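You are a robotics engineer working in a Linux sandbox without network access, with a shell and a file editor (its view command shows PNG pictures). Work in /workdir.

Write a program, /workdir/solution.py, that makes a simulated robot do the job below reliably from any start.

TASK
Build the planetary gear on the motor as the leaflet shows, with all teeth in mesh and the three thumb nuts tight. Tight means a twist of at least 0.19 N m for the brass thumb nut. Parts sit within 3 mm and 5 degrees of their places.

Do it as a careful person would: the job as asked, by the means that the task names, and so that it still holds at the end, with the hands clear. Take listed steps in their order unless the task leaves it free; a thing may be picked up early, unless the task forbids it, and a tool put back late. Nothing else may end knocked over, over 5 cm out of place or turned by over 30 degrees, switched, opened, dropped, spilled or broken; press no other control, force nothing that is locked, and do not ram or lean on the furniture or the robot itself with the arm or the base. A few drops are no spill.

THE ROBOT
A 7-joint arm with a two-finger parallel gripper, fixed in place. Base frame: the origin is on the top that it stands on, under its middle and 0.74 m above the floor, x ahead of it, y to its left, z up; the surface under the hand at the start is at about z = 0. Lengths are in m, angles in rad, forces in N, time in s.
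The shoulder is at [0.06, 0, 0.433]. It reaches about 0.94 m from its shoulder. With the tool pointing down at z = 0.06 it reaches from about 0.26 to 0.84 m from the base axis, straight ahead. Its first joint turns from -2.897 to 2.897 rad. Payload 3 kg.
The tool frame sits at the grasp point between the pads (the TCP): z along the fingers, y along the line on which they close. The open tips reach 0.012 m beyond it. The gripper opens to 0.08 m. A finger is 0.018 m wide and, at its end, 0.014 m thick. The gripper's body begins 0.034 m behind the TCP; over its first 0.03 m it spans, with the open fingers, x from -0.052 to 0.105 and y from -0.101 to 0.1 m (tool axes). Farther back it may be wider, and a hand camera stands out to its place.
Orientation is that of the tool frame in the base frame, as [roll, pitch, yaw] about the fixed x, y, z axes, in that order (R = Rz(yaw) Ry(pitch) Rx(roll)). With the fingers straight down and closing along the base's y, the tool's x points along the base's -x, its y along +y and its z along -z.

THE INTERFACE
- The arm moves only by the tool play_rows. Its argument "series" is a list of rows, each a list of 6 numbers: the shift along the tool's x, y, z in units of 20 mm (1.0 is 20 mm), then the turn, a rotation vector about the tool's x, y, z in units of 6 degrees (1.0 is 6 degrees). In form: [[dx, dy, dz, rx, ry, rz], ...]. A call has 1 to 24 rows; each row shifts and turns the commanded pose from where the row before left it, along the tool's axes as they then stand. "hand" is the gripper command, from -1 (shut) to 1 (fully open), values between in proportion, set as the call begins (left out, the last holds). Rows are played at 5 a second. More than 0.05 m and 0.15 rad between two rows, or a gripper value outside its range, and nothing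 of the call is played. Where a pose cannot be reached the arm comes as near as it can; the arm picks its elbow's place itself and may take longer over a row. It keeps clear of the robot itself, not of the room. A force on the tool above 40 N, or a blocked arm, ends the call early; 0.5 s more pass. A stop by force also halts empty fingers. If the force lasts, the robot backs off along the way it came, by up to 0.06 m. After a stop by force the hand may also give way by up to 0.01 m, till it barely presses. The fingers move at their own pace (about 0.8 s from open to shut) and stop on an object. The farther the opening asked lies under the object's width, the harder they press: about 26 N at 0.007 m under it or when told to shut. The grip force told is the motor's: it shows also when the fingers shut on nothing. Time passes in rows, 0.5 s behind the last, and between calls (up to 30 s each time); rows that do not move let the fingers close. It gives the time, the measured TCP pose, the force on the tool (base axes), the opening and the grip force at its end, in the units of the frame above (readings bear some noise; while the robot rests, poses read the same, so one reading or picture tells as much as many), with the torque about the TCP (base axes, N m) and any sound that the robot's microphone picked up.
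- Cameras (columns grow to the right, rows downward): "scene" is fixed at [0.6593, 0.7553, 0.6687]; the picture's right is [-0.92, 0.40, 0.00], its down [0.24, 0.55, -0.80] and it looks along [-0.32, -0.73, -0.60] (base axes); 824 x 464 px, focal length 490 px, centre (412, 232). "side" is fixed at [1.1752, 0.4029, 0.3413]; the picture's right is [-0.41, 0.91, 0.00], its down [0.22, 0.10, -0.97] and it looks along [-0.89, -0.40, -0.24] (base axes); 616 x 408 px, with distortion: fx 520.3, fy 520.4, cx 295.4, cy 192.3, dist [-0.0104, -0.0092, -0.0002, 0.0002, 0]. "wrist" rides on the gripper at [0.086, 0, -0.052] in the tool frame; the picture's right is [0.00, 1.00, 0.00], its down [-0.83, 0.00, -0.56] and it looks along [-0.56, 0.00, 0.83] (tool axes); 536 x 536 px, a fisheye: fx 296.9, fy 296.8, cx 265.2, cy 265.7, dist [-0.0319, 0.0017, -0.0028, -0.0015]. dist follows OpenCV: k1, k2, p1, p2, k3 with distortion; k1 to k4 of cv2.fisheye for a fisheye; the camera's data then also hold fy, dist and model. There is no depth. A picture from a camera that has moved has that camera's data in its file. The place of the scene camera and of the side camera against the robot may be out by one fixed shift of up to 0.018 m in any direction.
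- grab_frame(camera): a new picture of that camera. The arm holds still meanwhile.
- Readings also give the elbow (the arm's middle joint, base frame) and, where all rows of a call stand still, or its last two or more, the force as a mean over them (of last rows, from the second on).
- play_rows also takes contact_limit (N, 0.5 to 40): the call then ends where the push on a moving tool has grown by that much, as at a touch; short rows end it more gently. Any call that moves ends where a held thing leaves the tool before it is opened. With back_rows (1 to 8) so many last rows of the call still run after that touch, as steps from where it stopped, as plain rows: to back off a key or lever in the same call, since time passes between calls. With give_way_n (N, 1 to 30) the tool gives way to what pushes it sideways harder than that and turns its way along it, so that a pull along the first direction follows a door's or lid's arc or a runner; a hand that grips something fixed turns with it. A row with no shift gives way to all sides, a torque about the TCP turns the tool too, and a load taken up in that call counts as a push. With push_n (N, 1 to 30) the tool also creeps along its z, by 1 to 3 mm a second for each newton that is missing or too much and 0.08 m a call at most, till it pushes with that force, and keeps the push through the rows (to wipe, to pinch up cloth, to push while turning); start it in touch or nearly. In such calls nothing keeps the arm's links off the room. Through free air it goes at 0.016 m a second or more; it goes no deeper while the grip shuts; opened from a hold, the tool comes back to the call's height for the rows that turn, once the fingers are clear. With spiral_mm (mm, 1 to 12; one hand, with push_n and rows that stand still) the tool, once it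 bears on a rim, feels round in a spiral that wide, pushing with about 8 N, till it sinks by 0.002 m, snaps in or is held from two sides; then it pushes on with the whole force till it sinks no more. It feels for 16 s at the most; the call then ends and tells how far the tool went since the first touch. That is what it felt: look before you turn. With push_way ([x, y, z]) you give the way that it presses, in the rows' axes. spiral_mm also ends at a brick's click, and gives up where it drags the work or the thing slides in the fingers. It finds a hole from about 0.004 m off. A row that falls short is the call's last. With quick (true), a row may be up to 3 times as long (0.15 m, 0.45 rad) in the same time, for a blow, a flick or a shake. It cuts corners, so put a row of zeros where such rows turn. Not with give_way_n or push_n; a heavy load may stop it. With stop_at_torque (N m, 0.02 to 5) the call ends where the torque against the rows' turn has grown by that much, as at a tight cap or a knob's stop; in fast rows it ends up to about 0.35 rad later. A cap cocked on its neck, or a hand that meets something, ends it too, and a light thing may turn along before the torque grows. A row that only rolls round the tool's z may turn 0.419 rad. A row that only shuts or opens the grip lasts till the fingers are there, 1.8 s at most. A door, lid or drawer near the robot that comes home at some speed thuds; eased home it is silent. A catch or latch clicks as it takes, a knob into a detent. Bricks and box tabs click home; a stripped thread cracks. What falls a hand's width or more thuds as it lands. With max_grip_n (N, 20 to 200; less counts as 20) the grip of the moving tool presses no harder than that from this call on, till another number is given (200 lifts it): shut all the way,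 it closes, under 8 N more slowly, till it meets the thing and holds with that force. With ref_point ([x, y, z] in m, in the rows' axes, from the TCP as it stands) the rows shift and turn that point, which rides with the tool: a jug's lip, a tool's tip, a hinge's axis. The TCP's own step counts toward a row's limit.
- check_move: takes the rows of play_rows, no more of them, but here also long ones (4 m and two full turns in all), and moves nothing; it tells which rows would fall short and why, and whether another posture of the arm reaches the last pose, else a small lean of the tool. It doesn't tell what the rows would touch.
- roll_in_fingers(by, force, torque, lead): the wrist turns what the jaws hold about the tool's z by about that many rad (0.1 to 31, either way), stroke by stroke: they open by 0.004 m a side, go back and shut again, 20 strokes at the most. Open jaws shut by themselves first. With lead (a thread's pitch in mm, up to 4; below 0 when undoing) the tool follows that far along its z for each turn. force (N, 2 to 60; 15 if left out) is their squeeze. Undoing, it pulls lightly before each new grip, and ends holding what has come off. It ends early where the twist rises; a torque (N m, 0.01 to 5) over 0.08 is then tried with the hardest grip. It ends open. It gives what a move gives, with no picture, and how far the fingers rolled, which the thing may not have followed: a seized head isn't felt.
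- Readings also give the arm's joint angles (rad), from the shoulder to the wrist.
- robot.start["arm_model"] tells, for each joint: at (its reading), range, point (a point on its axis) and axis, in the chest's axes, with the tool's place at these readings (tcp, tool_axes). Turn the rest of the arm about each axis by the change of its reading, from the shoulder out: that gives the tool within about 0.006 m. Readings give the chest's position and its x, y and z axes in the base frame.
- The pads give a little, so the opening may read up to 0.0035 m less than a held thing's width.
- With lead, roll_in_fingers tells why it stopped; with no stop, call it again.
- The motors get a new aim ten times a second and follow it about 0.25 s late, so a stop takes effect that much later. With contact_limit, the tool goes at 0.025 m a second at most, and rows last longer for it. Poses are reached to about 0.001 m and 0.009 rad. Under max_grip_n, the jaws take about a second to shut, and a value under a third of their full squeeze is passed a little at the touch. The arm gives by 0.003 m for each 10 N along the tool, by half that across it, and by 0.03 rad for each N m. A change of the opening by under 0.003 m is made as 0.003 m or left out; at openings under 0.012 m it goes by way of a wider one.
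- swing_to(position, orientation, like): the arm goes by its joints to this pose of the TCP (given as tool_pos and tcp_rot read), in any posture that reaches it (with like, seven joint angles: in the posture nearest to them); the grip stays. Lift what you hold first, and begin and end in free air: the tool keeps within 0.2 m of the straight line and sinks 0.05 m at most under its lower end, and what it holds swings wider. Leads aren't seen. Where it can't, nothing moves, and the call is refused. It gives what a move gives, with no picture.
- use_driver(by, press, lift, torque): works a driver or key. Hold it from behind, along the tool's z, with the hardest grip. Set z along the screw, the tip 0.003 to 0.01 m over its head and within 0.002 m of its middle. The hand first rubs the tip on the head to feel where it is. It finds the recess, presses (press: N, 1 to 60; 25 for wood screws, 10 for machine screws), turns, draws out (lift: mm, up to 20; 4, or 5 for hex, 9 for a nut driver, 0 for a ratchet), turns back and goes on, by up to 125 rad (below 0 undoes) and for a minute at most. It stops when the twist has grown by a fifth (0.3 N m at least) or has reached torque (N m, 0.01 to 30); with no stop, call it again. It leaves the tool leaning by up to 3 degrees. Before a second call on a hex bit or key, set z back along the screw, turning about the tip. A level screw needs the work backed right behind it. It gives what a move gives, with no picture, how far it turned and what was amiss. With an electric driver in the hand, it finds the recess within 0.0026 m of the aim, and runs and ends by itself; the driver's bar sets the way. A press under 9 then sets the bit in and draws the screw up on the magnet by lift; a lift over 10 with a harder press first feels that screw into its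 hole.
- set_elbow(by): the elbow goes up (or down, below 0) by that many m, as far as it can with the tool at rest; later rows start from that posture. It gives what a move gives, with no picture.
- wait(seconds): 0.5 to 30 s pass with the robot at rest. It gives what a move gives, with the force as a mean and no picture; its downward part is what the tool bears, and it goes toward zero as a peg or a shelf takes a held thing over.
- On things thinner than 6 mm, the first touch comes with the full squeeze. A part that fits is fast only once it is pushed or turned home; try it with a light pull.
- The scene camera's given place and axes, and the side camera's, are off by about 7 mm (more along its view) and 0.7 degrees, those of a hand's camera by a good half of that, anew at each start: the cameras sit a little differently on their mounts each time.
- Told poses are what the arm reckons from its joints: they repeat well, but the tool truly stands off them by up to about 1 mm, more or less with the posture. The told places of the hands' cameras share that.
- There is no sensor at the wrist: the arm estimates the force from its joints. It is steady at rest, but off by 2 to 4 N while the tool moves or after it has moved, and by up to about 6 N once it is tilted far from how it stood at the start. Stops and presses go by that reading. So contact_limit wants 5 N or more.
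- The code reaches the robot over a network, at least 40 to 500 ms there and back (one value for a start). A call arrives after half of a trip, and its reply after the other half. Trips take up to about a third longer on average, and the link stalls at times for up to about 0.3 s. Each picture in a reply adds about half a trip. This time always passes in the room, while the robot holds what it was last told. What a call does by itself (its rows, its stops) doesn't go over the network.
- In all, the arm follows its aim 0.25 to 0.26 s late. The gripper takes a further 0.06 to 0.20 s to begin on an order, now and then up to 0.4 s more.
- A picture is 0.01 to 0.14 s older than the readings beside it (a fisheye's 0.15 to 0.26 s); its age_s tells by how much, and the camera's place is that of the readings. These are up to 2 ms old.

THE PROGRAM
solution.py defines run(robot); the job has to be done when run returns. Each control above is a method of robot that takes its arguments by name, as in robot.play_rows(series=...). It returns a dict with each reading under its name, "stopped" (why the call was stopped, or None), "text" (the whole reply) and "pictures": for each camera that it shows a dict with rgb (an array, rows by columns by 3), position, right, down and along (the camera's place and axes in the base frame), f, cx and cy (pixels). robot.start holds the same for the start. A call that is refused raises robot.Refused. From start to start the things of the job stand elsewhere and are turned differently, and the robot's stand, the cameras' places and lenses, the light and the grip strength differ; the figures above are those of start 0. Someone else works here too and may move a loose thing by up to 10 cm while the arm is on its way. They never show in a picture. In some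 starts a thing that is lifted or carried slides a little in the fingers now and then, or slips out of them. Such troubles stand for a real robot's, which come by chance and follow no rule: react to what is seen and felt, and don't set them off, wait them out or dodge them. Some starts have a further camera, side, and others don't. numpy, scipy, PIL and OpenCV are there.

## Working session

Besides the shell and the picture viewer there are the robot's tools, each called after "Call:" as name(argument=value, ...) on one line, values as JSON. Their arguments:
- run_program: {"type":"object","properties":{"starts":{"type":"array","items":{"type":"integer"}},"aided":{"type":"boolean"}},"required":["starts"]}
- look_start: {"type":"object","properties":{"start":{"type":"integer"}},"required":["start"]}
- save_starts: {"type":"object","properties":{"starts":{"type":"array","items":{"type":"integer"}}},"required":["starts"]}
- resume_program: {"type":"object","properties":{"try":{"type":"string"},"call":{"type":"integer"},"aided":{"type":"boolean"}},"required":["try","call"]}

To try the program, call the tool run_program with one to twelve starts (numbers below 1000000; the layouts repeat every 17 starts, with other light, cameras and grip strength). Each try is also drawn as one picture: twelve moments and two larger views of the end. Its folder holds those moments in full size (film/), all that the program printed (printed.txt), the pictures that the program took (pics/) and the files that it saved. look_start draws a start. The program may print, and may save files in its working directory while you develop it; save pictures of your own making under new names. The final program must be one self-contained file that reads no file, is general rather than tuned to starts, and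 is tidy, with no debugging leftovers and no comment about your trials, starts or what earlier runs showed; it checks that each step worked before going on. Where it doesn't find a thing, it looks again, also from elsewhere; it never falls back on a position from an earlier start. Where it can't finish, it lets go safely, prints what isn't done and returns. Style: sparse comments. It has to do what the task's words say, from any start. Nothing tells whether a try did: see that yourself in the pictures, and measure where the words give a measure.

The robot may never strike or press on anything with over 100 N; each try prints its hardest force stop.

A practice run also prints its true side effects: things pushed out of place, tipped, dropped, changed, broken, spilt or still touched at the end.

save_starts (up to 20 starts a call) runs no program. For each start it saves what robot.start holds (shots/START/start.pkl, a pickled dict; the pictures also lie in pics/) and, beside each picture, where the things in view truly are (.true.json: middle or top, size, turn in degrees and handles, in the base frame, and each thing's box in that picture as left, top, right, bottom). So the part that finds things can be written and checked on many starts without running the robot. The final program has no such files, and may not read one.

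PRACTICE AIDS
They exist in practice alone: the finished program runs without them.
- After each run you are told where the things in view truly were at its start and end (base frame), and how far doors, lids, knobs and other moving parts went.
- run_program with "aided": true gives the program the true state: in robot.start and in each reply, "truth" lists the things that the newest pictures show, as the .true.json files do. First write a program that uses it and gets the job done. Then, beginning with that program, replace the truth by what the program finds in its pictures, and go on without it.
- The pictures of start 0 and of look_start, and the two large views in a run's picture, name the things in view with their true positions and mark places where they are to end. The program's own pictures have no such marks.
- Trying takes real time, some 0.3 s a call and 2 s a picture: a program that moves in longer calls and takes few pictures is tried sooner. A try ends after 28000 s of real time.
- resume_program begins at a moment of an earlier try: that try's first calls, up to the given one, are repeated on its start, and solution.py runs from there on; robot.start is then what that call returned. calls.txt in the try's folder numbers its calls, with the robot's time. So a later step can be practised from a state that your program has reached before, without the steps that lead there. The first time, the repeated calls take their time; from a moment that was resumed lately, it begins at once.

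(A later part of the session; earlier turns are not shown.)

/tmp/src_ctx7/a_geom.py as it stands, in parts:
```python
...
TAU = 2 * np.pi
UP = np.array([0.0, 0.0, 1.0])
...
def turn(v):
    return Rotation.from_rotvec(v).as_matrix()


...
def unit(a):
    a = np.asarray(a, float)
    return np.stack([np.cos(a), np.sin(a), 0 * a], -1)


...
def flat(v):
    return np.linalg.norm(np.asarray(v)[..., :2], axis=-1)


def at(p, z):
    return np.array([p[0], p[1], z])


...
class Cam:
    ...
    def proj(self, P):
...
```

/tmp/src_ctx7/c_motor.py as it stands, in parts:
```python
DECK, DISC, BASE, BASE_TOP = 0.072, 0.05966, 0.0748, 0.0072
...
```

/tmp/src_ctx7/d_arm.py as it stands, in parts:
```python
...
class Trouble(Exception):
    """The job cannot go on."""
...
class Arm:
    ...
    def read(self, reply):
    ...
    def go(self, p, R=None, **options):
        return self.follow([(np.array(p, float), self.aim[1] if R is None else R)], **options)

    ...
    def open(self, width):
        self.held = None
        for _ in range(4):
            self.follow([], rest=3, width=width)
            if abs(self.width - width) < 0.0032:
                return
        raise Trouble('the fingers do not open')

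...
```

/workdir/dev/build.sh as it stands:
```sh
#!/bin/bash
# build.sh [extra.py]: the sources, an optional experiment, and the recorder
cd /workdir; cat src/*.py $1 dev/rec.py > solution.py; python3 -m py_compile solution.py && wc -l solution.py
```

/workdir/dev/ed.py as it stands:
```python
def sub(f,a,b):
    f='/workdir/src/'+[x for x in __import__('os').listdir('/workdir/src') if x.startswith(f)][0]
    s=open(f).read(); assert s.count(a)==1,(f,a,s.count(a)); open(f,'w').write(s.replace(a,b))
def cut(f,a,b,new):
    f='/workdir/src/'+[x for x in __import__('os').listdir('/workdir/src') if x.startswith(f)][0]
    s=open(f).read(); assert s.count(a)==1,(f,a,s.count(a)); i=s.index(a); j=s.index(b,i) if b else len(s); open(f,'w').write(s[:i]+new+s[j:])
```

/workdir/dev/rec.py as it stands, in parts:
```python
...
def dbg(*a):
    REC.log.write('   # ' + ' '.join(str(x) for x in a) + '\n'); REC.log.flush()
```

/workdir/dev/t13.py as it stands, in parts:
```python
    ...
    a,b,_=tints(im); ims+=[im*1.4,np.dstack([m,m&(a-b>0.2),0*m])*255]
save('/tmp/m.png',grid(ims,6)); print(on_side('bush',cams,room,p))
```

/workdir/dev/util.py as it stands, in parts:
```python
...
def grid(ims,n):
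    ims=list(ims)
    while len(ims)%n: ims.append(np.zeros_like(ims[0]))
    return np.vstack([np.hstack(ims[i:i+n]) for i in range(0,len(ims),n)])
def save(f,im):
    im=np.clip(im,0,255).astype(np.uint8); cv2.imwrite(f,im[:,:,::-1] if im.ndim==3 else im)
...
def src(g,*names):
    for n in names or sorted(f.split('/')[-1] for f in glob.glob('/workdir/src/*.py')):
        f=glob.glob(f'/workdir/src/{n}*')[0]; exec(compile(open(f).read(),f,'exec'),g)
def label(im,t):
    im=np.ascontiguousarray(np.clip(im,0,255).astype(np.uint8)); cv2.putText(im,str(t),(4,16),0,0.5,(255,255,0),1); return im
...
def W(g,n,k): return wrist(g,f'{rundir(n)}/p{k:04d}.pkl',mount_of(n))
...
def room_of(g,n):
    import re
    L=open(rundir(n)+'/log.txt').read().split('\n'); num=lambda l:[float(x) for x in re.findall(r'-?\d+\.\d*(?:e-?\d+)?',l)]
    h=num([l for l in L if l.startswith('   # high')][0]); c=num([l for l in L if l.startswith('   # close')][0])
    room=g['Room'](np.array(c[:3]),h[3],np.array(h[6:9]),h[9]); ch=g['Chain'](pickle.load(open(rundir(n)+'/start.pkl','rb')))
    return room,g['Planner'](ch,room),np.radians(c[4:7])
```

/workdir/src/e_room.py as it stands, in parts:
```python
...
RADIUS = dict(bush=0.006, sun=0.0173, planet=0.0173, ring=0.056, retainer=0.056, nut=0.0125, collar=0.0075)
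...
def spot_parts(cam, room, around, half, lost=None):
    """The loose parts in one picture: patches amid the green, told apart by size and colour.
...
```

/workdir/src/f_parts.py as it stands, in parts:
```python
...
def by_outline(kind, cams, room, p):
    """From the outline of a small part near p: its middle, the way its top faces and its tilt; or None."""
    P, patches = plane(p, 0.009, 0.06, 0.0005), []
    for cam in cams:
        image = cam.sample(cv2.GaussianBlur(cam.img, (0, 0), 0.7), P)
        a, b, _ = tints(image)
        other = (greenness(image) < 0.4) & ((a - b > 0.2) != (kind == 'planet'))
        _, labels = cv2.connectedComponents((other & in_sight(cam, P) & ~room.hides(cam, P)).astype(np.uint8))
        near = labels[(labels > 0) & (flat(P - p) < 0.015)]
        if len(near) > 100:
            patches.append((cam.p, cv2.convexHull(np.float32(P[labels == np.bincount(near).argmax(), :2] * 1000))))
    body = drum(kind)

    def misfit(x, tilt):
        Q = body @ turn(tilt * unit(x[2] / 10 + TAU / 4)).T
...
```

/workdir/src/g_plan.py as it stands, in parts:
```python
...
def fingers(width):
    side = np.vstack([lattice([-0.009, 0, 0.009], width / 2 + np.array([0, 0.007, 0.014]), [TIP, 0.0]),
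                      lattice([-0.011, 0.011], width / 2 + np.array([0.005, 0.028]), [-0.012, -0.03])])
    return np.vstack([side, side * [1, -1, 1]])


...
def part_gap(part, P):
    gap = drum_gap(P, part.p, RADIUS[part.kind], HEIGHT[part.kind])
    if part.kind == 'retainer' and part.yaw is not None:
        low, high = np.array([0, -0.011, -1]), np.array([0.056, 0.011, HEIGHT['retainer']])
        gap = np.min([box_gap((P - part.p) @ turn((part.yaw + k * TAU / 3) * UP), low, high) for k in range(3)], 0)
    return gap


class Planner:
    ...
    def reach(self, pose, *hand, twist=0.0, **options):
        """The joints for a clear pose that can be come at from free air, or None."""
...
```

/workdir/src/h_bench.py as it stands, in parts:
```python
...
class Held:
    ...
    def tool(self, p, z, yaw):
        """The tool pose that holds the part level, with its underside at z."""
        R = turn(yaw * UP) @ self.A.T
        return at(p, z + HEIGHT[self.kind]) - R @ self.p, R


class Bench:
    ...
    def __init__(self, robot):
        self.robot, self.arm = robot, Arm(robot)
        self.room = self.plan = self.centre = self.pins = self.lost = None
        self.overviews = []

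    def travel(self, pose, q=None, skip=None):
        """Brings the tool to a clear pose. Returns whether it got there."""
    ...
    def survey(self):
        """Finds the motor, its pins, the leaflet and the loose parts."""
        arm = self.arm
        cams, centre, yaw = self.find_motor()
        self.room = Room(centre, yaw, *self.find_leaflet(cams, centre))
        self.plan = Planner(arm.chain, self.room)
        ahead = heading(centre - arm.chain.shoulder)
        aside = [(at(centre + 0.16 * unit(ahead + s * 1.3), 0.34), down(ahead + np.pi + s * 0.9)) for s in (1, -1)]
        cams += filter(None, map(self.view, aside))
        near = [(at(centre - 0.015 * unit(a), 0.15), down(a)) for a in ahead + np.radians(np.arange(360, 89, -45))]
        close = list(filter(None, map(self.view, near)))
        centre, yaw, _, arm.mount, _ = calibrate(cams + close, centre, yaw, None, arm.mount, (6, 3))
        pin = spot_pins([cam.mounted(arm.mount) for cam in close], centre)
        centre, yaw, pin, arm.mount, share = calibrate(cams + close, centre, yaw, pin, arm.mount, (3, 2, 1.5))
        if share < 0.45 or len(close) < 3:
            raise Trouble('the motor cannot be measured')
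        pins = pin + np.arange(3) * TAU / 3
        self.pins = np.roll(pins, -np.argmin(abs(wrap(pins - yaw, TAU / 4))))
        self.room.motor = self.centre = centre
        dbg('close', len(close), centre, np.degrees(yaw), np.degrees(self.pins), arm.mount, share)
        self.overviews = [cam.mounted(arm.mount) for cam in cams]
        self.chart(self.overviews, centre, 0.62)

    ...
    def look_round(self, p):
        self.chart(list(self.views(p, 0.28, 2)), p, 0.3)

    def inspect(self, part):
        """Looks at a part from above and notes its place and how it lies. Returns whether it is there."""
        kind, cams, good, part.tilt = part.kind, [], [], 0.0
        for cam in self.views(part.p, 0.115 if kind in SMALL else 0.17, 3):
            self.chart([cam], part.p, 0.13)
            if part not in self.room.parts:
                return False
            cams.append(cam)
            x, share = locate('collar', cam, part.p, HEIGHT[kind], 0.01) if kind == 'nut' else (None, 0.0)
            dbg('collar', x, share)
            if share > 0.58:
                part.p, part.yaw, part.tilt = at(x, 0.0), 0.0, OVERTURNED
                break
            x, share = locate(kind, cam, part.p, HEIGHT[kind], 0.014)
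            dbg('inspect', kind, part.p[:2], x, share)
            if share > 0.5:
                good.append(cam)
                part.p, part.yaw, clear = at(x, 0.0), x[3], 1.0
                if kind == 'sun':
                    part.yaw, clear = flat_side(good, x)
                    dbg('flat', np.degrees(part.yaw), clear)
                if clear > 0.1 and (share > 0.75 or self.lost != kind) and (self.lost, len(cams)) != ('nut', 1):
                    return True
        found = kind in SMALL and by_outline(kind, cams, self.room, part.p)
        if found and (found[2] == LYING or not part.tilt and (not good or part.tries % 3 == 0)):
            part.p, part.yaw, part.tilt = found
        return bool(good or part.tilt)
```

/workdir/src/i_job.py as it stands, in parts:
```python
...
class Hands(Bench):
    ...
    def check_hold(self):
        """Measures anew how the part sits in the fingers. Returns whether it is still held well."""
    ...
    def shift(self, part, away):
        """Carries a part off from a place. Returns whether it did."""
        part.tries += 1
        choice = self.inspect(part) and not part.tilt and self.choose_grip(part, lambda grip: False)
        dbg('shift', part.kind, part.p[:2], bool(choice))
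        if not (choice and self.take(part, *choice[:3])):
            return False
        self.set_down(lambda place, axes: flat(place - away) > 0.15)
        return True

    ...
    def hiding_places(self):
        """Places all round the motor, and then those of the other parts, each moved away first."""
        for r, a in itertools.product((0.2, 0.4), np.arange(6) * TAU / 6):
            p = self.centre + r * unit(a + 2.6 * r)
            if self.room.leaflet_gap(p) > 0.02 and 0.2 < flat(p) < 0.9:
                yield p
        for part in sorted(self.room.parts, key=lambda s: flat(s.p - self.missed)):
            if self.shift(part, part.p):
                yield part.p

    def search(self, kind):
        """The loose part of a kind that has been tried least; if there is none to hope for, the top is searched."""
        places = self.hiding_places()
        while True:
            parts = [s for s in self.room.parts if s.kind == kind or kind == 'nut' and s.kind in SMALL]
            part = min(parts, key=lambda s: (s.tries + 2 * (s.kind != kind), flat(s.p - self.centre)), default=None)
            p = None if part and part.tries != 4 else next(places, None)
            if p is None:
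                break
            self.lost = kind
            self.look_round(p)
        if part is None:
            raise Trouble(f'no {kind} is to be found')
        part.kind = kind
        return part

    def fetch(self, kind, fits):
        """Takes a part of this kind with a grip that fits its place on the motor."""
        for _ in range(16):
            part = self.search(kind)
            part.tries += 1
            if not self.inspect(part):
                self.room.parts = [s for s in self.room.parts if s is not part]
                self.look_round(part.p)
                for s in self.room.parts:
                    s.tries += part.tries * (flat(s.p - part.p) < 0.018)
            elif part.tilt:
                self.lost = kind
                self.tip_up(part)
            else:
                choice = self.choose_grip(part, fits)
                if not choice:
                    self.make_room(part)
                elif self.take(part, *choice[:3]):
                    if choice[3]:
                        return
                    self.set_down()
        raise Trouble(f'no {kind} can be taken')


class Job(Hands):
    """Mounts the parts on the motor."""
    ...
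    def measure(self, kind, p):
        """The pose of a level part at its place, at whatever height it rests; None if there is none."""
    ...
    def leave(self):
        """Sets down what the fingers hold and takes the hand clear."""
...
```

```bash
cd /workdir/dev; cat > /tmp/e.py <<'E'
from ed import *
sub('f_',"((a - b > 0.2) != (kind == 'planet'))","((a - b > 0.2) | (kind == 'planet'))")
sub('h_','self.room = self.plan = self.centre = self.pins = self.lost = None','self.room = self.plan = self.centre = self.pins = self.lost = self.missed = None')
sub('h_','self.room.motor = self.centre = centre','self.room.motor = self.centre = self.missed = centre')
sub('i_','''                self.look_round(part.p)
''','''                self.missed = part.p
                self.look_round(part.p)
''')
sub('i_','''                self.lost = kind
                arm.go(at(arm.p, max(arm.p[2] + 0.03, 0.145 * (flat(arm.p - self.centre) < 0.1))), step=0.01)
                self.look_round(at(slip.args[0], 0.0))
                x = self.measure(kind, p) if flat(slip.args[0][:3] - p) < 0.02 else None''','''                self.lost, self.missed = kind, at(slip.args[0], 0.0)
                arm.go(at(arm.p, max(arm.p[2] + 0.03, 0.145 * (flat(arm.p - self.centre) < 0.1))), step=0.01)
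                self.look_round(self.missed)
                x = self.measure(kind, p) if flat(self.missed - p) < 0.02 else None''')
E
PYTHONPATH=.:$PYTHONPATH python3 /tmp/e.py
cat > e9.py <<'E'


def run(robot):
    """Sets parts against others or on the plate's edge, then fetches them again."""
    job = Job(robot); job.survey(); arm, room = job.arm, job.room
    rng = np.random.default_rng(int(abs(arm.mount).sum() * 1e7))
    cases = [('bush', 'nut'), ('planet', 'ring'), ('sun', 'plate'), ('nut', 'plate'), ('bush', 'planet'), ('planet', 'plate'), ('bush', 'ring'), ('nut', 'nut'), ('bush', 'plate'), ('planet', 'planet')]
    for n in rng.permutation(len(cases))[:4]:
        kind, against = cases[n]
        try:
            dbg('=====', kind, against); job.lost = None
            for s in room.parts: s.tries = 0
            job.fetch(kind, lambda grip: True)
            for _ in range(400):
                a = rng.uniform(0, TAU)
                if against == 'plate':
                    p = job.centre + room.motor_axes @ turn(rng.integers(4) * TAU / 4 * UP) @ [BASE + 0.35 * RADIUS[kind], rng.choice([-1, 1]) * rng.uniform(0.05, 0.07), 0]
                    z, lean = 0.012, rng.choice([0, -0.3, 0.3, 0.5, -0.5])
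                else:
                    other = [s for s in room.parts if s.kind == against]; other = other[rng.integers(len(other))]
                    p = other.p + (RADIUS[against] + RADIUS[kind] + 0.0015) * unit(a); z, lean = 0.012, 0
                low, R = arm.held.tool(p, z, rng.uniform(0, TAU))
                if against == 'plate':
                    low, R = low + 0.004 * UP, R @ turn([0, 0.3 * lean, 0])
                save, room.parts = room.parts, [s for s in room.parts if against == 'plate' or s is not other]
                ok = job.plan.reach((low, R), arm.width + 0.006, None) is not None
                if ok and against != 'plate': ok = part_gap(other, low + fingers(arm.width + 0.006) @ R.T).min() > 0.001
                room.parts = save
                if ok and job.travel((low + 0.03 * UP, R)):
                    arm.go(low - 0.011 * UP * (against != 'plate'), step=0.002, contact_limit=6)
                    break
            else:
                dbg('no place'); job.set_down(); continue
            arm.open(arm.width + 0.006); arm.go(arm.aim[0] + 0.04 * UP, step=0.005)
            dbg('slipped', p[:2])
            keep = [s for s in room.parts if s.kind == kind]
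            real = job.search
            def search(k):
                # only a part near p counts in this experiment
                places = job.hiding_places()
                while True:
                    parts = [s for s in room.parts if s.kind == k and flat(s.p - p) < 0.03 and s not in keep or s.kind == k and s in made]
                    part = min(parts, key=lambda s: s.tries, default=None)
                    q = None if part and part.tries != 4 else next(places, None)
                    if q is None: break
                    job.lost = k; job.look_round(q)
                if part is None: raise Trouble('none')
                return part
            made = []; sd = job.set_down
            def set_down(suits=None):
                k = arm.held.kind; sd(suits)
                if k == kind and not shifting: made.append(room.parts[-1])
            shifting = []; sh = job.shift
            def shift(*a):
                shifting.append(1)
                try: return sh(*a)
                finally: shifting.pop()
            job.search, job.set_down, job.shift = search, set_down, shift
            job.lost, job.missed = kind, p; job.look_round(p)
            try:
                job.fetch(kind, lambda grip: True)
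            finally:
                del job.search, job.set_down, job.shift
            dbg('FETCHED', job.check_hold())
            job.set_down()
        except (Slipped, Trouble) as e:
            dbg('FAILED', repr(e)); arm.go(at(arm.p, arm.p[2] + 0.03)); job.look_round(at(arm.p, 0))
    job.leave()
E
./build.sh dev/e9.py
```

```text
1819 solution.py
```

Call:
run_program(starts=[272,274,277,279,282,285], aided=true)

```text
start 272: the program ran to its end; ended at 1570 s after 849 calls; force stops 0; side effects: none; picture: runs/033_start272/film.png
truly, at the start (base frame, m): sun gear middle [0.316, -0.211, 0.009], turned 52.0 degrees; ring gear middle [0.435, 0.219, 0.009], turned 69.0 degrees; retainer middle [0.554, 0.32, 0.005], turned 36.0 degrees; brass bush middle [0.462, -0.101, 0.01], turned 77.0 degrees; planet gear middle [0.504, 0.096, 0.009], turned -175.0 degrees; brass bush middle [0.346, -0.138, 0.01], turned 117.0 degrees; planet gear middle [0.023, -0.267, 0.009], turned 117.0 degrees; brass bush middle [0.235, -0.105, 0.01], turned -149.0 degrees; planet gear middle [0.17, 0.067, 0.009], turned -121.0 degrees; brass thumb nut middle [0.403, -0.137, 0.007], turned -133.0 degrees; brass thumb nut middle [0.197, -0.169, 0.007], turned -7.0 degrees; brass thumb nut middle [0.235, -0.306, 0.007], turned -136.0 degrees; leaflet middle [0.637, -0.213, 0.133], turned -131.0 degrees
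truly, at the end (base frame, m): sun gear middle [0.247, -0.362, 0.009], turned 117.0 degrees; ring gear middle [0.287, 0.238, 0.009], turned -4.0 degrees; retainer middle [0.439, 0.292, 0.005], turned 128.0 degrees; brass bush middle [0.387, 0.398, 0.01], turned 74.0 degrees; planet gear middle [0.367, 0.198, 0.009], turned -73.0 degrees; brass bush middle [0.367, -0.163, 0.01], turned -136.0 degrees; planet gear middle [0.567, 0.138, 0.009], turned 150.0 degrees; brass bush middle [0.298, -0.419, 0.01], turned -171.0 degrees; planet gear middle [0.335, 0.487, 0.009], turned -64.0 degrees; brass thumb nut middle [0.216, -0.188, 0.007], turned 108.0 degrees; brass thumb nut middle [0.327, -0.201, 0.007], turned 3.0 degrees; brass thumb nut middle [0.167, -0.362, 0.007], turned -84.0 degrees; leaflet middle [0.637, -0.213, 0.133], turned -131.0 degrees

start 274: the program ran to its end; ended at 1050 s after 557 calls; force stops 0; side effects: none; picture: runs/033_start274/film.png
truly, at the start (base frame, m): sun gear middle [0.358, 0.71, 0.009], turned -129.0 degrees; ring gear middle [0.191, 0.268, 0.009], turned 133.0 degrees; retainer middle [0.264, 0.008, 0.005], turned 138.0 degrees; brass bush middle [0.518, 0.292, 0.01], turned 24.0 degrees; planet gear middle [0.518, 0.396, 0.009], turned 139.0 degrees; brass bush middle [0.418, 0.706, 0.01], turned -52.0 degrees; planet gear middle [0.54, 0.504, 0.009], turned -76.0 degrees; brass bush middle [0.359, 0.579, 0.01], turned 11.0 degrees; planet gear middle [0.262, 0.505, 0.009], turned -42.0 degrees; brass thumb nut middle [0.704, 0.319, 0.007], turned 134.0 degrees; brass thumb nut middle [0.444, 0.587, 0.007], turned 127.0 degrees; brass thumb nut middle [0.636, 0.569, 0.007], turned 45.0 degrees
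truly, at the end (base frame, m): sun gear middle [0.358, 0.71, 0.009], turned -129.0 degrees; ring gear middle [0.472, -0.063, 0.009], turned -119.0 degrees; retainer middle [0.264, 0.008, 0.005], turned 138.0 degrees; brass bush middle [0.411, 0.136, 0.01], turned -129.0 degrees; planet gear middle [0.571, 0.116, 0.009], turned 178.0 degrees; brass bush middle [0.418, 0.706, 0.01], turned -52.0 degrees; planet gear middle [0.432, 0.056, 0.009], turned -37.0 degrees; brass bush middle [0.385, 0.536, 0.01], turned 21.0 degrees; planet gear middle [0.491, 0.116, 0.009], turned -90.0 degrees; brass thumb nut middle [0.552, 0.216, 0.007], turned -142.0 degrees; brass thumb nut middle [0.72, 0.297, 0.007], turned 12.0 degrees; brass thumb nut middle [0.469, 0.195, 0.007], turned 25.0 degrees

start 277: the program ran to its end; ended at 829 s after 403 calls; force stops 0; side effects: none; picture: runs/033_start277/film.png
truly, at the start (base frame, m): sun gear middle [0.312, 0.484, 0.009], turned -31.0 degrees; ring gear middle [0.306, 0.186, 0.009], turned 172.0 degrees; retainer middle [0.059, 0.299, 0.005], turned 19.0 degrees; brass bush middle [0.444, 0.602, 0.01], turned -163.0 degrees; planet gear middle [0.37, 0.326, 0.009], turned 89.0 degrees; brass bush middle [0.198, 0.57, 0.01], turned -18.0 degrees; planet gear middle [0.52, 0.329, 0.009], turned -139.0 degrees; brass bush middle [0.324, 0.602, 0.01], turned 4.0 degrees; planet gear middle [0.426, 0.706, 0.009], turned 148.0 degrees; brass thumb nut middle [0.321, 0.654, 0.007], turned 48.0 degrees; brass thumb nut middle [0.349, 0.553, 0.007], turned 111.0 degrees; brass thumb nut middle [0.374, 0.679, 0.007], turned 166.0 degrees
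truly, at the end (base frame, m): sun gear middle [0.43, 0.346, 0.009], turned -47.0 degrees; ring gear middle [0.489, 0.227, 0.009], turned 168.0 degrees; retainer middle [0.059, 0.299, 0.005], turned 19.0 degrees; brass bush middle [0.444, 0.602, 0.01], turned -163.0 degrees; planet gear middle [0.35, 0.246, 0.009], turned -125.0 degrees; brass bush middle [0.198, 0.57, 0.01], turned -18.0 degrees; planet gear middle [0.52, 0.329, 0.009], turned -139.0 degrees; brass bush middle [0.324, 0.602, 0.01], turned 4.0 degrees; planet gear middle [0.426, 0.706, 0.009], turned 148.0 degrees; brass thumb nut middle [0.41, 0.448, 0.007], turned 129.0 degrees; brass thumb nut middle [0.45, 0.407, 0.007], turned 2.0 degrees; brass thumb nut middle [0.374, 0.679, 0.007], turned 166.0 degrees

start 279: the program ran to its end; ended at 732 s after 424 calls; force stops 0; side effects: none; picture: runs/033_start279/film.png
truly, at the start (base frame, m): sun gear middle [0.577, 0.257, 0.009], turned 167.0 degrees; ring gear middle [0.503, 0.164, 0.009], turned -42.0 degrees; retainer middle [0.278, 0.019, 0.005], turned 84.0 degrees; brass bush middle [0.492, 0.389, 0.01], turned 72.0 degrees; planet gear middle [0.26, 0.276, 0.009], turned -37.0 degrees; brass bush middle [0.57, 0.37, 0.01], turned 176.0 degrees; planet gear middle [0.447, 0.455, 0.009], turned -88.0 degrees; brass bush middle [0.612, 0.579, 0.01], turned 48.0 degrees; planet gear middle [0.715, 0.431, 0.009], turned 66.0 degrees; brass thumb nut middle [0.535, 0.439, 0.007], turned -48.0 degrees; brass thumb nut middle [0.639, 0.413, 0.007], turned -5.0 degrees; brass thumb nut middle [0.705, 0.506, 0.007], turned 100.0 degrees
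truly, at the end (base frame, m): sun gear middle [0.577, 0.257, 0.009], turned 167.0 degrees; ring gear middle [0.486, 0.0, 0.009], turned -60.0 degrees; retainer middle [0.278, 0.019, 0.005], turned 84.0 degrees; brass bush middle [0.586, 0.06, 0.01], turned -28.0 degrees; planet gear middle [0.526, 0.141, 0.009], turned 32.0 degrees; brass bush middle [0.426, 0.1, 0.01], turned -39.0 degrees; planet gear middle [0.586, 0.18, 0.009], turned -26.0 degrees; brass bush middle [0.612, 0.579, 0.01], turned 48.0 degrees; planet gear middle [0.715, 0.431, 0.009], turned 66.0 degrees; brass thumb nut middle [0.426, -0.099, 0.007], turned -98.0 degrees; brass thumb nut middle [0.672, 0.352, 0.007], turned -5.0 degrees; brass thumb nut middle [0.705, 0.506, 0.007], turned 100.0 degrees

start 282: the program ran to its end; ended at 505 s after 248 calls; force stops 0; side effects: none; picture: runs/033_start282/film.png
truly, at the start (base frame, m): sun gear middle [0.761, 0.151, 0.009], turned 98.0 degrees; ring gear middle [0.238, 0.159, 0.009], turned 75.0 degrees; retainer middle [0.091, 0.321, 0.005], turned -42.0 degrees; brass bush middle [0.771, 0.259, 0.01], turned -135.0 degrees; planet gear middle [0.529, 0.407, 0.009], turned -100.0 degrees; brass bush middle [0.703, 0.39, 0.01], turned -32.0 degrees; planet gear middle [0.529, 0.262, 0.009], turned 64.0 degrees; brass bush middle [0.707, 0.098, 0.01], turned -147.0 degrees; planet gear middle [0.598, 0.179, 0.009], turned 174.0 degrees; brass thumb nut middle [0.396, 0.428, 0.007], turned -12.0 degrees; brass thumb nut middle [0.631, 0.392, 0.007], turned -167.0 degrees; brass thumb nut middle [0.604, 0.302, 0.007], turned -130.0 degrees; leaflet middle [0.375, 0.598, 0.133], turned -1.0 degrees
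truly, at the end (base frame, m): sun gear middle [0.579, 0.075, 0.009], turned 98.0 degrees; ring gear middle [0.238, 0.159, 0.009], turned 75.0 degrees; retainer middle [0.091, 0.321, 0.005], turned -42.0 degrees; brass bush middle [0.771, 0.259, 0.01], turned -135.0 degrees; planet gear middle [0.529, 0.407, 0.009], turned -100.0 degrees; brass bush middle [0.219, 0.315, 0.01], turned -51.0 degrees; planet gear middle [0.529, 0.262, 0.009], turned 64.0 degrees; brass bush middle [0.707, 0.098, 0.01], turned -147.0 degrees; planet gear middle [0.598, 0.178, 0.009], turned 174.0 degrees; brass thumb nut middle [0.419, 0.075, 0.007], turned -73.0 degrees; brass thumb nut middle [0.631, 0.392, 0.007], turned -167.0 degrees; brass thumb nut middle [0.604, 0.302, 0.007], turned -130.0 degrees; leaflet middle [0.375, 0.598, 0.133], turned -1.0 degrees

start 285: the program ran to its end; ended at 269 s after 144 calls; force stops 0; side effects: none; picture: runs/033_start285/film.png
truly, at the start (base frame, m): sun gear middle [0.407, 0.613, 0.009], turned 19.0 degrees; ring gear middle [0.191, 0.314, 0.009], turned -145.0 degrees; retainer middle [-0.068, 0.428, 0.005], turned -103.0 degrees; brass bush middle [0.322, 0.59, 0.01], turned -28.0 degrees; planet gear middle [0.04, 0.37, 0.009], turned -106.0 degrees; brass bush middle [0.255, 0.483, 0.01], turned 134.0 degrees; planet gear middle [0.106, 0.636, 0.009], turned -44.0 degrees; brass bush middle [0.225, 0.553, 0.01], turned 171.0 degrees; planet gear middle [0.274, 0.528, 0.009], turned -100.0 degrees; brass thumb nut middle [0.25, 0.684, 0.007], turned 105.0 degrees; brass thumb nut middle [0.252, 0.758, 0.007], turned -11.0 degrees; brass thumb nut middle [0.472, 0.496, 0.007], turned 127.0 degrees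; leaflet middle [-0.083, 0.726, 0.133], turned 48.0 degrees
truly, at the end (base frame, m): sun gear middle [0.407, 0.613, 0.009], turned 19.0 degrees; ring gear middle [0.191, 0.314, 0.009], turned -145.0 degrees; retainer middle [-0.068, 0.428, 0.005], turned -103.0 degrees; brass bush middle [0.322, 0.59, 0.01], turned -28.0 degrees; planet gear middle [0.308, 0.397, 0.009], turned -77.0 degrees; brass bush middle [0.329, 0.477, 0.01], turned 149.0 degrees; planet gear middle [0.106, 0.636, 0.009], turned -44.0 degrees; brass bush middle [0.389, 0.417, 0.01], turned -131.0 degrees; planet gear middle [0.274, 0.528, 0.009], turned -100.0 degrees; brass thumb nut middle [0.25, 0.684, 0.007], turned 105.0 degrees; brass thumb nut middle [0.252, 0.758, 0.007], turned -11.0 degrees; brass thumb nut middle [0.472, 0.496, 0.007], turned 127.0 degrees
```

```bash
cd /workdir; for d in runs/033_*; do echo $d; grep '#' $d/log.txt | grep -E '=====|FETCHED|FAILED|shift|tip |side|no place|EXC|slipped' | cut -c4-110 | sed 's/  */ /g' | head -60; done
```

```text
runs/033_start272
# ===== bush planet
# no place
# ===== nut nut
# slipped [ 0.2156 -0.1886]
# side bush 3 0.83 0.79 [-27.0796 23.9074 44.9492]
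# shift bush [ 0.2215 -0.1914] False
# shift nut [ 0.1969 -0.1694] True
# shift bush [ 0.2346 -0.106 ] True
# shift sun [ 0.316 -0.2107] True
# shift nut [ 0.2347 -0.3064] True
# shift bush [ 0.3465 -0.1382] True
# shift planet [ 0.0232 -0.2669] True
# side planet 1 0.05 0.19 [1.1509 0.8677 6.4042]
# shift planet [0.17 0.0673] True
# shift planet [0.504 0.0955] True
# shift ring [0.4354 0.2191] True
# shift bush [0.5872 0.1381] True
# shift retainer [0.5596 0.3133] True
# FAILED Trouble('none')
# ===== planet ring
# slipped [0.3349 0.487 ]
# shift ring [0.3073 0.4177] True
# shift planet [0.4276 0.3584] True
# shift bush [0.3871 0.2375] True
# shift retainer [0.5476 0.1578] True
# side bush 3 0.63 0.56 [-4.3838 4.5652 46.0823]
# shift bush [ 0.2215 -0.1914] False
# shift bush [ 0.2274 -0.3021] True
# shift planet [ 0.2469 -0.3618] True
# shift nut [ 0.1672 -0.3622] True
# shift nut [ 0.007 -0.3423] True
# side nut 3 0.68 0.57 [-0.1907 -7.7559 21.133 ]
# shift nut [ 0.2956 -0.4149] False
# shift sun [ 0.0668 -0.3846] True
# FAILED Trouble('none')
# ===== bush plate
# no place
runs/033_start274
# ===== nut nut
# slipped [0.7197 0.2965]
# side bush 3 0.73 0.65 [-4.3166 0.2843 42.7744]
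# shift bush [0.7258 0.2967] False
# shift nut [0.7041 0.3193] True
# shift bush [0.5181 0.2922] True
# shift planet [0.518 0.3956] True
# shift planet [0.5401 0.5037] True
# shift nut [0.6364 0.5692] True
# shift bush [0.3593 0.5793] True
# FAILED Slipped(array([ 0.3991, 0.5095, 0.1699, -0.8064, 0.0024, 0.0014]))
# ===== bush ring
# slipped [0.162 0.3243]
# FETCHED True
# ===== planet ring
# slipped [0.2287 0.3306]
# shift ring [0.1916 0.2672] True
# FETCHED True
# ===== planet planet
# slipped [0.5797 0.1511]
# FETCHED True
runs/033_start277
# ===== planet planet
# slipped [0.5426 0.2968]
# FETCHED True
# ===== planet ring
# slipped [0.254 0.2372]
# shift ring [0.306 0.1859] True
# FETCHED True
# ===== sun plate
# no place
# ===== nut nut
# slipped [0.2958 0.6601]
# shift nut [0.3219 0.6531] True
# FETCHED True
runs/033_start279
# ===== bush nut
# slipped [0.5205 0.4254]
# shift nut [0.5355 0.4391] True
# FETCHED True
# ===== planet ring
# slipped [0.4878 0.0884]
# shift nut [0.4256 0.0602] True
# shift ring [0.5033 0.1634] True
# FETCHED True
# ===== bush planet
# slipped [0.5395 0.1192]
# FETCHED True
# ===== planet planet
# slipped [0.562 0.1465]
# FETCHED True
runs/033_start282
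# ===== nut plate
# no place
# ===== sun plate
# no place
# ===== bush planet
# slipped [0.6169 0.1965]
# FETCHED True
# ===== bush nut
# slipped [0.2368 0.3261]
# shift nut [0.2207 0.3164] True
# FETCHED True
runs/033_start285
# ===== planet plate
# no place
# ===== bush ring
# FAILED Slipped(array([0.2246, 0.5521, 0.0441, 2.8785, 0.0001, 0.0009]))
# ===== bush planet
# slipped [0.2914 0.549 ]
# FETCHED True
# ===== bush plate
# no place
```

```bash
cd /workdir; grep '#' runs/033_start272/log.txt | sed -n '/===== planet ring/,/shift planet/p' | cut -c4-150; echo; grep '#' runs/033_start272/log.txt | sed -n '/===== nut nut/,/shift bush.*True/p' | cut -c4-150; grep -n -B3 -A3 'slipped \[0.5426' runs/032_start270/log.txt | cut -c1-150
```

```text
# ===== planet ring
# collar None 0.0
# inspect planet [0.3069 0.2777] [ 0.3071  0.2778  0.018   0.0614 -0.     -0.    ] 0.9962264150943396
# grip (0, 0, -4) True 0.0 [ 0.8437  0.7117  0.      2.6036 -0.0004 -0.1738 -0.0026]
# before [0.3071 0.2779 0.018  0.0601 0.     0.    ] 0.9622641509433962
# gripped [ 0.3071  0.2781  0.018   3.724   0.     -0.    ] 0.9428571428571428 0.0324
# slipped [0.3349 0.487 ]
# collar None 0.0
# inspect ring [0.3069 0.4177] [ 0.3073  0.4177  0.018   0.1639 -0.      0.    ] 0.9843505477308294
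# grip (0, 0, -4) False 0.0 [1.1376 0.7871 0.     2.2616 0.0008 0.0928 0.1003]
# shift ring [0.3073 0.4177] True
# before [ 0.3078  0.4177  0.018   0.1633  0.     -0.    ] 0.8905660377358491
# gripped [ 0.3077  0.4177  0.018   2.6079  0.     -0.    ] 0.8501118568232662 0.0132
# collar None 0.0
# inspect planet [0.4269 0.3577] [ 0.4276  0.3584  0.018  -0.0115  0.     -0.    ] 0.9962264150943396
# grip (0, 0, -4) False 0.0 [ 0.7729  0.8044  0.      2.1831  0.0004  0.1541 -0.0015]
# shift planet [0.4276 0.3584] True

# ===== nut nut
# collar [ 0.4032 -0.1374  0.014  -0.     -0.     -0.    ] 0.2978723404255319
# inspect nut [ 0.4035 -0.1378] [ 0.4032 -0.1374  0.014  -0.      0.      0.    ] 0.8260869565217391
# grip (0, 0, -4) True 0.0 [-0.381   0.7242  0.      2.6023 -0.0004 -0.1849 -1.166 ]
# before [ 0.4033 -0.1371  0.014  -0.     -0.      0.    ] 0.8985507246376812
# gripped [ 0.4034 -0.1369  0.014   3.927  -0.      0.    ] 0.9615384615384616 0.024
# slipped [ 0.2156 -0.1886]
# new bush [ 0.2215 -0.1914] 5
# collar None 0.0
# inspect bush [ 0.2215 -0.1914] [ 0.2151 -0.1868  0.019   0.      0.      0.    ] 0.14634146341463414
# collar None 0.0
# inspect bush [ 0.2215 -0.1914] [ 0.2154 -0.1893  0.019   0.     -0.      0.    ] 0.15853658536585366
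# collar None 0.0
# inspect bush [ 0.2215 -0.1914] [ 0.2187 -0.192   0.019  -0.     -0.     -0.    ] 0.4024390243902439
# side bush 3 0.83 0.79 [-27.0796  23.9074  44.9492]
# shift bush [ 0.2215 -0.1914] False
# collar [ 0.197  -0.1696  0.014  -0.     -0.     -0.    ] 0.2978723404255319
# inspect nut [ 0.1965 -0.1702] [ 0.197  -0.1696  0.014   0.      0.      0.    ] 0.7536231884057971
# collar [ 0.1967 -0.1694  0.014  -0.     -0.      0.    ] 0.425531914893617
# inspect nut [ 0.197  -0.1696] [ 0.1969 -0.1694  0.014  -0.     -0.      0.    ] 0.9202898550724637
# grip (-0.15, 0, -1) False 0.0 [-0.8661  0.7448  0.      2.8992  0.0346 -0.3531 -3.2538]
# shift nut [ 0.1969 -0.1694] True
# before [ 0.1971 -0.1695  0.014  -0.     -0.     -0.    ] 0.9855072463768116
# gripped [ 0.1965 -0.1695  0.014   5.4978 -0.     -0.    ] 0.9711538461538461 0.0237
# collar None 0.0
# inspect bush [ 0.2335 -0.1066] [ 0.2351 -0.1055  0.019   0.     -0.     -0.    ] 0.7560975609756098
# collar None 0.0
# inspect bush [ 0.2351 -0.1055] [ 0.2346 -0.106   0.019   0.     -0.      0.    ] 0.8048780487804879
# grip (-0.3, 0, -1) False 0.0 [-0.5329  0.6742  0.      2.8817  0.0235 -0.1144 -3.1738]
# shift bush [ 0.2346 -0.106 ] True
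604-454 t912.5 swing travel>cross>swing n0 {} p[543.1, 108.6, 170.0] r[-3.14, -0.848, 2.215] F[-0.7, -1.1, 1.5] T[-0.04, -0.04, -0.14] w0.0335 g38.5  
605-455 t914.3 play_ travel n5 {} p[542.3, 109.1, 94.0] r[-3.138, -0.848, 2.215] F[-0.04, -0.88, -1.27] T[-0.07, 0.11, 0.05] w0.0335 g39.1  
606-456 t916.0 play_ open n3 {'hand': 0.13749999999999996} p[542.4, 109.0, 94.1] r[-3.138, -0.848, 2.215] F[0.21, -1.14, -0.07] T[-0.07, 0.12, 0.06] w
607:   # slipped [0.5426 0.1087]
608-457 t919.2 play_ look_round>views>view>travel n12 {} p[557.3, 112.4, 227.7] r[3.141, 0.003, -2.919] F[-1.1, -1.3, 0.2] T[0.09, -0.13, 0.04] w0.045
609-458 PIC look_round>views>view>look
610-459 t923.0 swing look_round>views>view>travel>cross>swing n0 {} p[539.3, 123.1, 228.1] r[-3.14, 0.002, -1.349] F[0.1, -0.9, 1.6] T[0.14, -0.02, 0.
```

```bash
cd /workdir/dev; grep -n 'PIC\|#' ../runs/033_start272/log.txt | sed -n '/shift ring \[0.3073/,/shift planet/p' | cut -c1-120; cat > /tmp/v.py <<'E'
from util import *
import re
g=globals(); dbg=lambda *a: None; src(g)
L=open('/workdir/runs/033_start272/log.txt').read(); L=L[L.index('shift ring [0.3073'):]
ks=[int(k) for k in re.findall(r'(\d+) PIC [a-z_>]*look_round',L)[:2]]; ims=[]
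room,plan,pins=room_of(g,'33_272')
for k in ks:
    cam=W(g,'33_272',k); ims.append(label(cam.rgb,k)); print(cam.p,[(s.kind,s.p[:2],round(s.weight)) for s in spot_parts(cam,room,np.array([0.307,0.418,0]),0.3,'planet')], cam.proj([0.335,0.487,0.009]))
save('/tmp/m.png',grid(ims,2))
E
PYTHONPATH=.:$PYTHONPATH python3 /tmp/v.py
```

```text
719:   # shift ring [0.3073 0.4177] True
722:582 PIC fetch>search>hiding_places>shift>shift>take>look
723:   # before [ 0.3078  0.4177  0.018   0.1633  0.     -0.    ] 0.8905660377358491
726:585 PIC fetch>search>hiding_places>shift>shift>take>close_on>look
727:   # gripped [ 0.3077  0.4177  0.018   2.6079  0.     -0.    ] 0.8501118568232662 0.0132
740:598 PIC fetch>search>look_round>views>view>look
743:601 PIC fetch>search>look_round>views>view>look
746:604 PIC fetch>search>hiding_places>shift>shift>inspect>views>view>look
747:   # collar None 0.0
748:   # inspect planet [0.4269 0.3577] [ 0.4276  0.3584  0.018  -0.0115  0.     -0.    ] 0.9962264150943396
749:   # grip (0, 0, -4) False 0.0 [ 0.7729  0.8044  0.      2.1831  0.0004  0.1541 -0.0015]
750:   # shift planet [0.4276 0.3584] True
[0.2708 0.3547 0.2752] [('planet', array([0.4292, 0.3585]), 10), ('planet', array([0.388 , 0.2377]), 10)] [277.439  237.6188]
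[0.3699 0.3807 0.2756] [('planet', array([0.4286, 0.3578]), 11), ('ring', array([0.2854, 0.2354]), 10), ('bush', array([0.387 , 0.2369]), 4)] [190.5227 182.3239]
```

View /tmp/m.png

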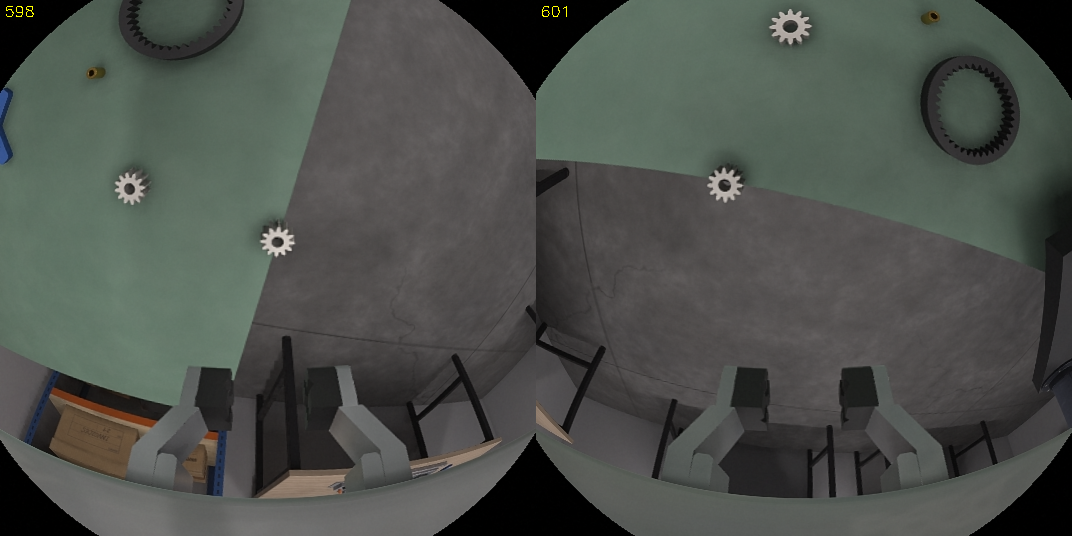

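```bash
cd /workdir/dev; cat > /tmp/e.py <<'E'
from ed import *
sub('h_','''            part.p, part.yaw, part.tilt = found
        return bool(good or part.tilt)''','''            part.p, part.yaw, part.tilt = found
        if not (good or part.tilt):
            self.room.parts.remove(part)
        return part in self.room.parts''')
sub('h_','''        kind, cams, good, part.tilt = part.kind, [], [], 0.0
''','''        kind, cams, good, part.tilt = part.kind, [], [], 0.0
        part.tries += 1
''')
sub('i_','''            part.tries += 1
            if not self.inspect(part):
                self.room.parts = [s for s in self.room.parts if s is not part]
''','''            if not self.inspect(part):
''')
sub('i_','''        part.tries += 1
        choice = self.inspect(part) and''','''        choice = part in self.room.parts and self.inspect(part) and''')
sub('i_','''            if self.shift(part, part.p):
                yield part.p
''','''            self.shift(part, part.p)
            yield part.p
''')
E
PYTHONPATH=.:$PYTHONPATH python3 /tmp/e.py
cat > e10.py <<'E'


def run(robot):
    job = Job(robot); job.arm.go(job.arm.p + 0.15 * UP); job.survey()
    job.lost = 'sun'; job.look_round(np.array([0.49, 0.18, 0]))
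    job.fetch('sun', lambda grip: True)
    dbg('FETCHED', job.check_hold())
    job.set_down()
    job.leave()
E
./build.sh dev/e10.py; sed -n '/def inspect/,$p' ../src/h_bench.py
```

```text
1760 solution.py
    def inspect(self, part):
        """Looks at a part from above and notes its place and how it lies. Returns whether it is there."""
        kind, cams, good, part.tilt = part.kind, [], [], 0.0
        part.tries += 1
        for cam in self.views(part.p, 0.115 if kind in SMALL else 0.17, 3):
            self.chart([cam], part.p, 0.13)
            if part not in self.room.parts:
                return False
            cams.append(cam)
            x, share = locate('collar', cam, part.p, HEIGHT[kind], 0.01) if kind == 'nut' else (None, 0.0)
            dbg('collar', x, share)
            if share > 0.58:
                part.p, part.yaw, part.tilt = at(x, 0.0), 0.0, OVERTURNED
                break
            x, share = locate(kind, cam, part.p, HEIGHT[kind], 0.014)
            dbg('inspect', kind, part.p[:2], x, share)
            if share > 0.5:
                good.append(cam)
                part.p, part.yaw, clear = at(x, 0.0), x[3], 1.0
                if kind == 'sun':
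                    part.yaw, clear = flat_side(good, x)
                    dbg('flat', np.degrees(part.yaw), clear)
                if clear > 0.1 and (share > 0.75 or self.lost != kind) and (self.lost, len(cams)) != ('nut', 1):
                    return True
        found = kind in SMALL and by_outline(kind, cams, self.room, part.p)
        if found and (found[2] == LYING or not part.tilt and (not good or part.tries % 3 == 0)):
            part.p, part.yaw, part.tilt = found
        if not (good or part.tilt):
            self.room.parts.remove(part)
        return part in self.room.parts
```

Call:
resume_program(try="032_start270", call=457, aided=true)

```text
start 270: the program ran to its end; ended at 921 s after 1 calls; force stops 0; side effects: none; picture: runs/034_start270/film.png
truly, at the start (base frame, m): sun gear middle [0.525, 0.558, 0.009], turned 91.0 degrees; ring gear middle [0.331, 0.341, 0.009], turned 28.0 degrees; retainer middle [0.268, 0.005, 0.005], turned -1.0 degrees; brass bush middle [0.534, 0.091, 0.01], turned -84.0 degrees; planet gear middle [0.555, 0.351, 0.009], turned -40.0 degrees; brass bush middle [0.759, 0.404, 0.01], turned 3.0 degrees; planet gear middle [0.675, 0.29, 0.009], turned 125.0 degrees; brass bush middle [0.562, 0.197, 0.01], turned 15.0 degrees; planet gear middle [0.443, 0.395, 0.009], turned -116.0 degrees; brass thumb nut middle [0.518, 0.173, 0.007], turned 66.0 degrees; brass thumb nut middle [0.574, 0.52, 0.007], turned -48.0 degrees; brass thumb nut middle [0.49, 0.447, 0.007], turned -22.0 degrees; leaflet middle [0.205, 0.491, 0.133], turned 41.0 degrees
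truly, at the end (base frame, m): sun gear middle [0.489, 0.184, 0.013], turned 155.0 degrees; ring gear middle [0.331, 0.341, 0.009], turned 28.0 degrees; retainer middle [0.268, 0.005, 0.005], turned -1.0 degrees; brass bush middle [0.567, 0.13, 0.01], turned -42.0 degrees; planet gear middle [0.555, 0.351, 0.009], turned -40.0 degrees; brass bush middle [0.759, 0.404, 0.01], turned 3.0 degrees; planet gear middle [0.675, 0.29, 0.009], turned 125.0 degrees; brass bush middle [0.578, 0.332, 0.006], turned -77.0 degrees; planet gear middle [0.586, 0.03, 0.009], turned -42.0 degrees; brass thumb nut middle [0.506, 0.069, 0.007], turned 179.0 degrees; brass thumb nut middle [0.574, 0.52, 0.007], turned -48.0 degrees; brass thumb nut middle [0.49, 0.447, 0.007], turned -22.0 degrees
EXC KeyError('scene')
```

```bash
cd /workdir/dev; sed -i "s/job.survey()$/robot.start['pictures'] = robot.grab_frame(camera='scene')['pictures']; job.survey()/" e10.py; ./build.sh dev/e10.py
```

```text
1760 solution.py
```

Call:
resume_program(try="032_start270", call=457, aided=true)

```text
start 270: the program ran to its end; ended at 1186 s after 127 calls; force stops 0; side effects: none; picture: runs/035_start270/film.png
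truly, at the start (base frame, m): sun gear middle [0.525, 0.558, 0.009], turned 91.0 degrees; ring gear middle [0.331, 0.341, 0.009], turned 28.0 degrees; retainer middle [0.268, 0.005, 0.005], turned -1.0 degrees; brass bush middle [0.534, 0.091, 0.01], turned -84.0 degrees; planet gear middle [0.555, 0.351, 0.009], turned -40.0 degrees; brass bush middle [0.759, 0.404, 0.01], turned 3.0 degrees; planet gear middle [0.675, 0.29, 0.009], turned 125.0 degrees; brass bush middle [0.562, 0.197, 0.01], turned 15.0 degrees; planet gear middle [0.443, 0.395, 0.009], turned -116.0 degrees; brass thumb nut middle [0.518, 0.173, 0.007], turned 66.0 degrees; brass thumb nut middle [0.574, 0.52, 0.007], turned -48.0 degrees; brass thumb nut middle [0.49, 0.447, 0.007], turned -22.0 degrees; leaflet middle [0.205, 0.491, 0.133], turned 41.0 degrees
truly, at the end (base frame, m): sun gear middle [0.427, 0.01, 0.009], turned -148.0 degrees; ring gear middle [0.331, 0.341, 0.009], turned 28.0 degrees; retainer middle [0.268, 0.005, 0.005], turned -1.0 degrees; brass bush middle [0.567, 0.13, 0.01], turned -42.0 degrees; planet gear middle [0.555, 0.351, 0.009], turned -40.0 degrees; brass bush middle [0.759, 0.404, 0.01], turned 3.0 degrees; planet gear middle [0.675, 0.29, 0.009], turned 125.0 degrees; brass bush middle [0.578, 0.332, 0.006], turned -77.0 degrees; planet gear middle [0.586, 0.03, 0.009], turned -42.0 degrees; brass thumb nut middle [0.506, 0.069, 0.007], turned 179.0 degrees; brass thumb nut middle [0.574, 0.52, 0.007], turned -48.0 degrees; brass thumb nut middle [0.49, 0.447, 0.007], turned -22.0 degrees
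```

```bash
cd /workdir; grep '#' runs/035_start270/log.txt | grep -v collar | sed -n '/new sun/,$p' | cut -c4-130 | tail -32
```

```text
# new sun [0.4922 0.1826] 13
# new retainer [ 0.2693 -0.003 ] 13
# inspect sun [0.4922 0.1826] [0.4919 0.1833 0.018  0.0313 0.     0.    ] 0.2619047619047619
# inspect sun [0.4922 0.1826] [0.4914 0.1819 0.018  0.0695 0.     0.    ] 0.2523809523809524
# inspect sun [0.4922 0.1826] [0.4899 0.1835 0.018  0.0858 0.     0.    ] 0.5476190476190477
# flat 64.91570464928513 0.1482636066737324
# side sun 3 0.13 0.23 [ 0.8119 -0.2315 58.1186]
# grip (-0.5, 0, -2) False 0.0 [ 0.3177  0.781   0.      2.1439  0.9574  0.5962 -2.7665]
# before [ 0.4922  0.1844  0.018   0.4262 -0.      0.    ] 0.2761904761904762
# inspect sun [0.4899 0.1835] [0.492  0.1833 0.018  0.0379 0.     0.    ] 0.24761904761904763
# inspect sun [0.4899 0.1835] [0.4914 0.1818 0.018  0.0802 0.     0.    ] 0.21904761904761905
# inspect sun [0.4899 0.1835] [0.4899 0.1836 0.018  0.0821 0.     0.    ] 0.6095238095238096
# flat 64.70300865913325 0.15670315344674335
# side sun 3 0.13 0.22 [ 0.5684 -0.2308 57.9711]
# grip (-0.58, 0, -2) False 0.0 [ 0.283   0.797   0.      2.1153  0.9659  0.6839 -2.7937]
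# before [ 0.4913  0.186   0.018   0.412  -0.     -0.    ] 0.2714285714285714
# inspect sun [0.4899 0.1836] [0.4917 0.1833 0.018  0.0375 0.     0.    ] 0.2571428571428571
# inspect sun [0.4899 0.1836] [ 0.4914  0.1811  0.018   0.0759 -0.      0.    ] 0.26666666666666666
# inspect sun [0.4899 0.1836] [0.4899 0.1836 0.018  0.0833 0.     0.    ] 0.5857142857142857
# flat 64.77097471348837 0.14383065910722292
# side sun 3 0.13 0.22 [ 0.5278 -0.3014 57.5976]
# tip sun -0.4 -0.4 0 0 0.003 [0.4902 0.1834 0.    ] 0.05 0.0
# inspect sun [0.4268 0.0101] [ 0.4231  0.0049  0.018   0.145   0.     -0.    ] 0.9952380952380953
# flat 128.3064907150628 0.1879781886799924
# grip (0, 0, -5) True 0.0 [ 0.0151  0.703   0.      2.6224 -0.0002 -0.184  -0.1299]
# before [0.4233 0.0048 0.018  0.1418 0.     0.    ] 0.9761904761904762
# gripped [0.4234 0.0049 0.018  2.2379 0.     0.    ] 0.9601990049751243 0.0335
# in hand [0.0011 0.0083 0.     0.6706 0.     0.    ] 0.945
# FETCHED True
```

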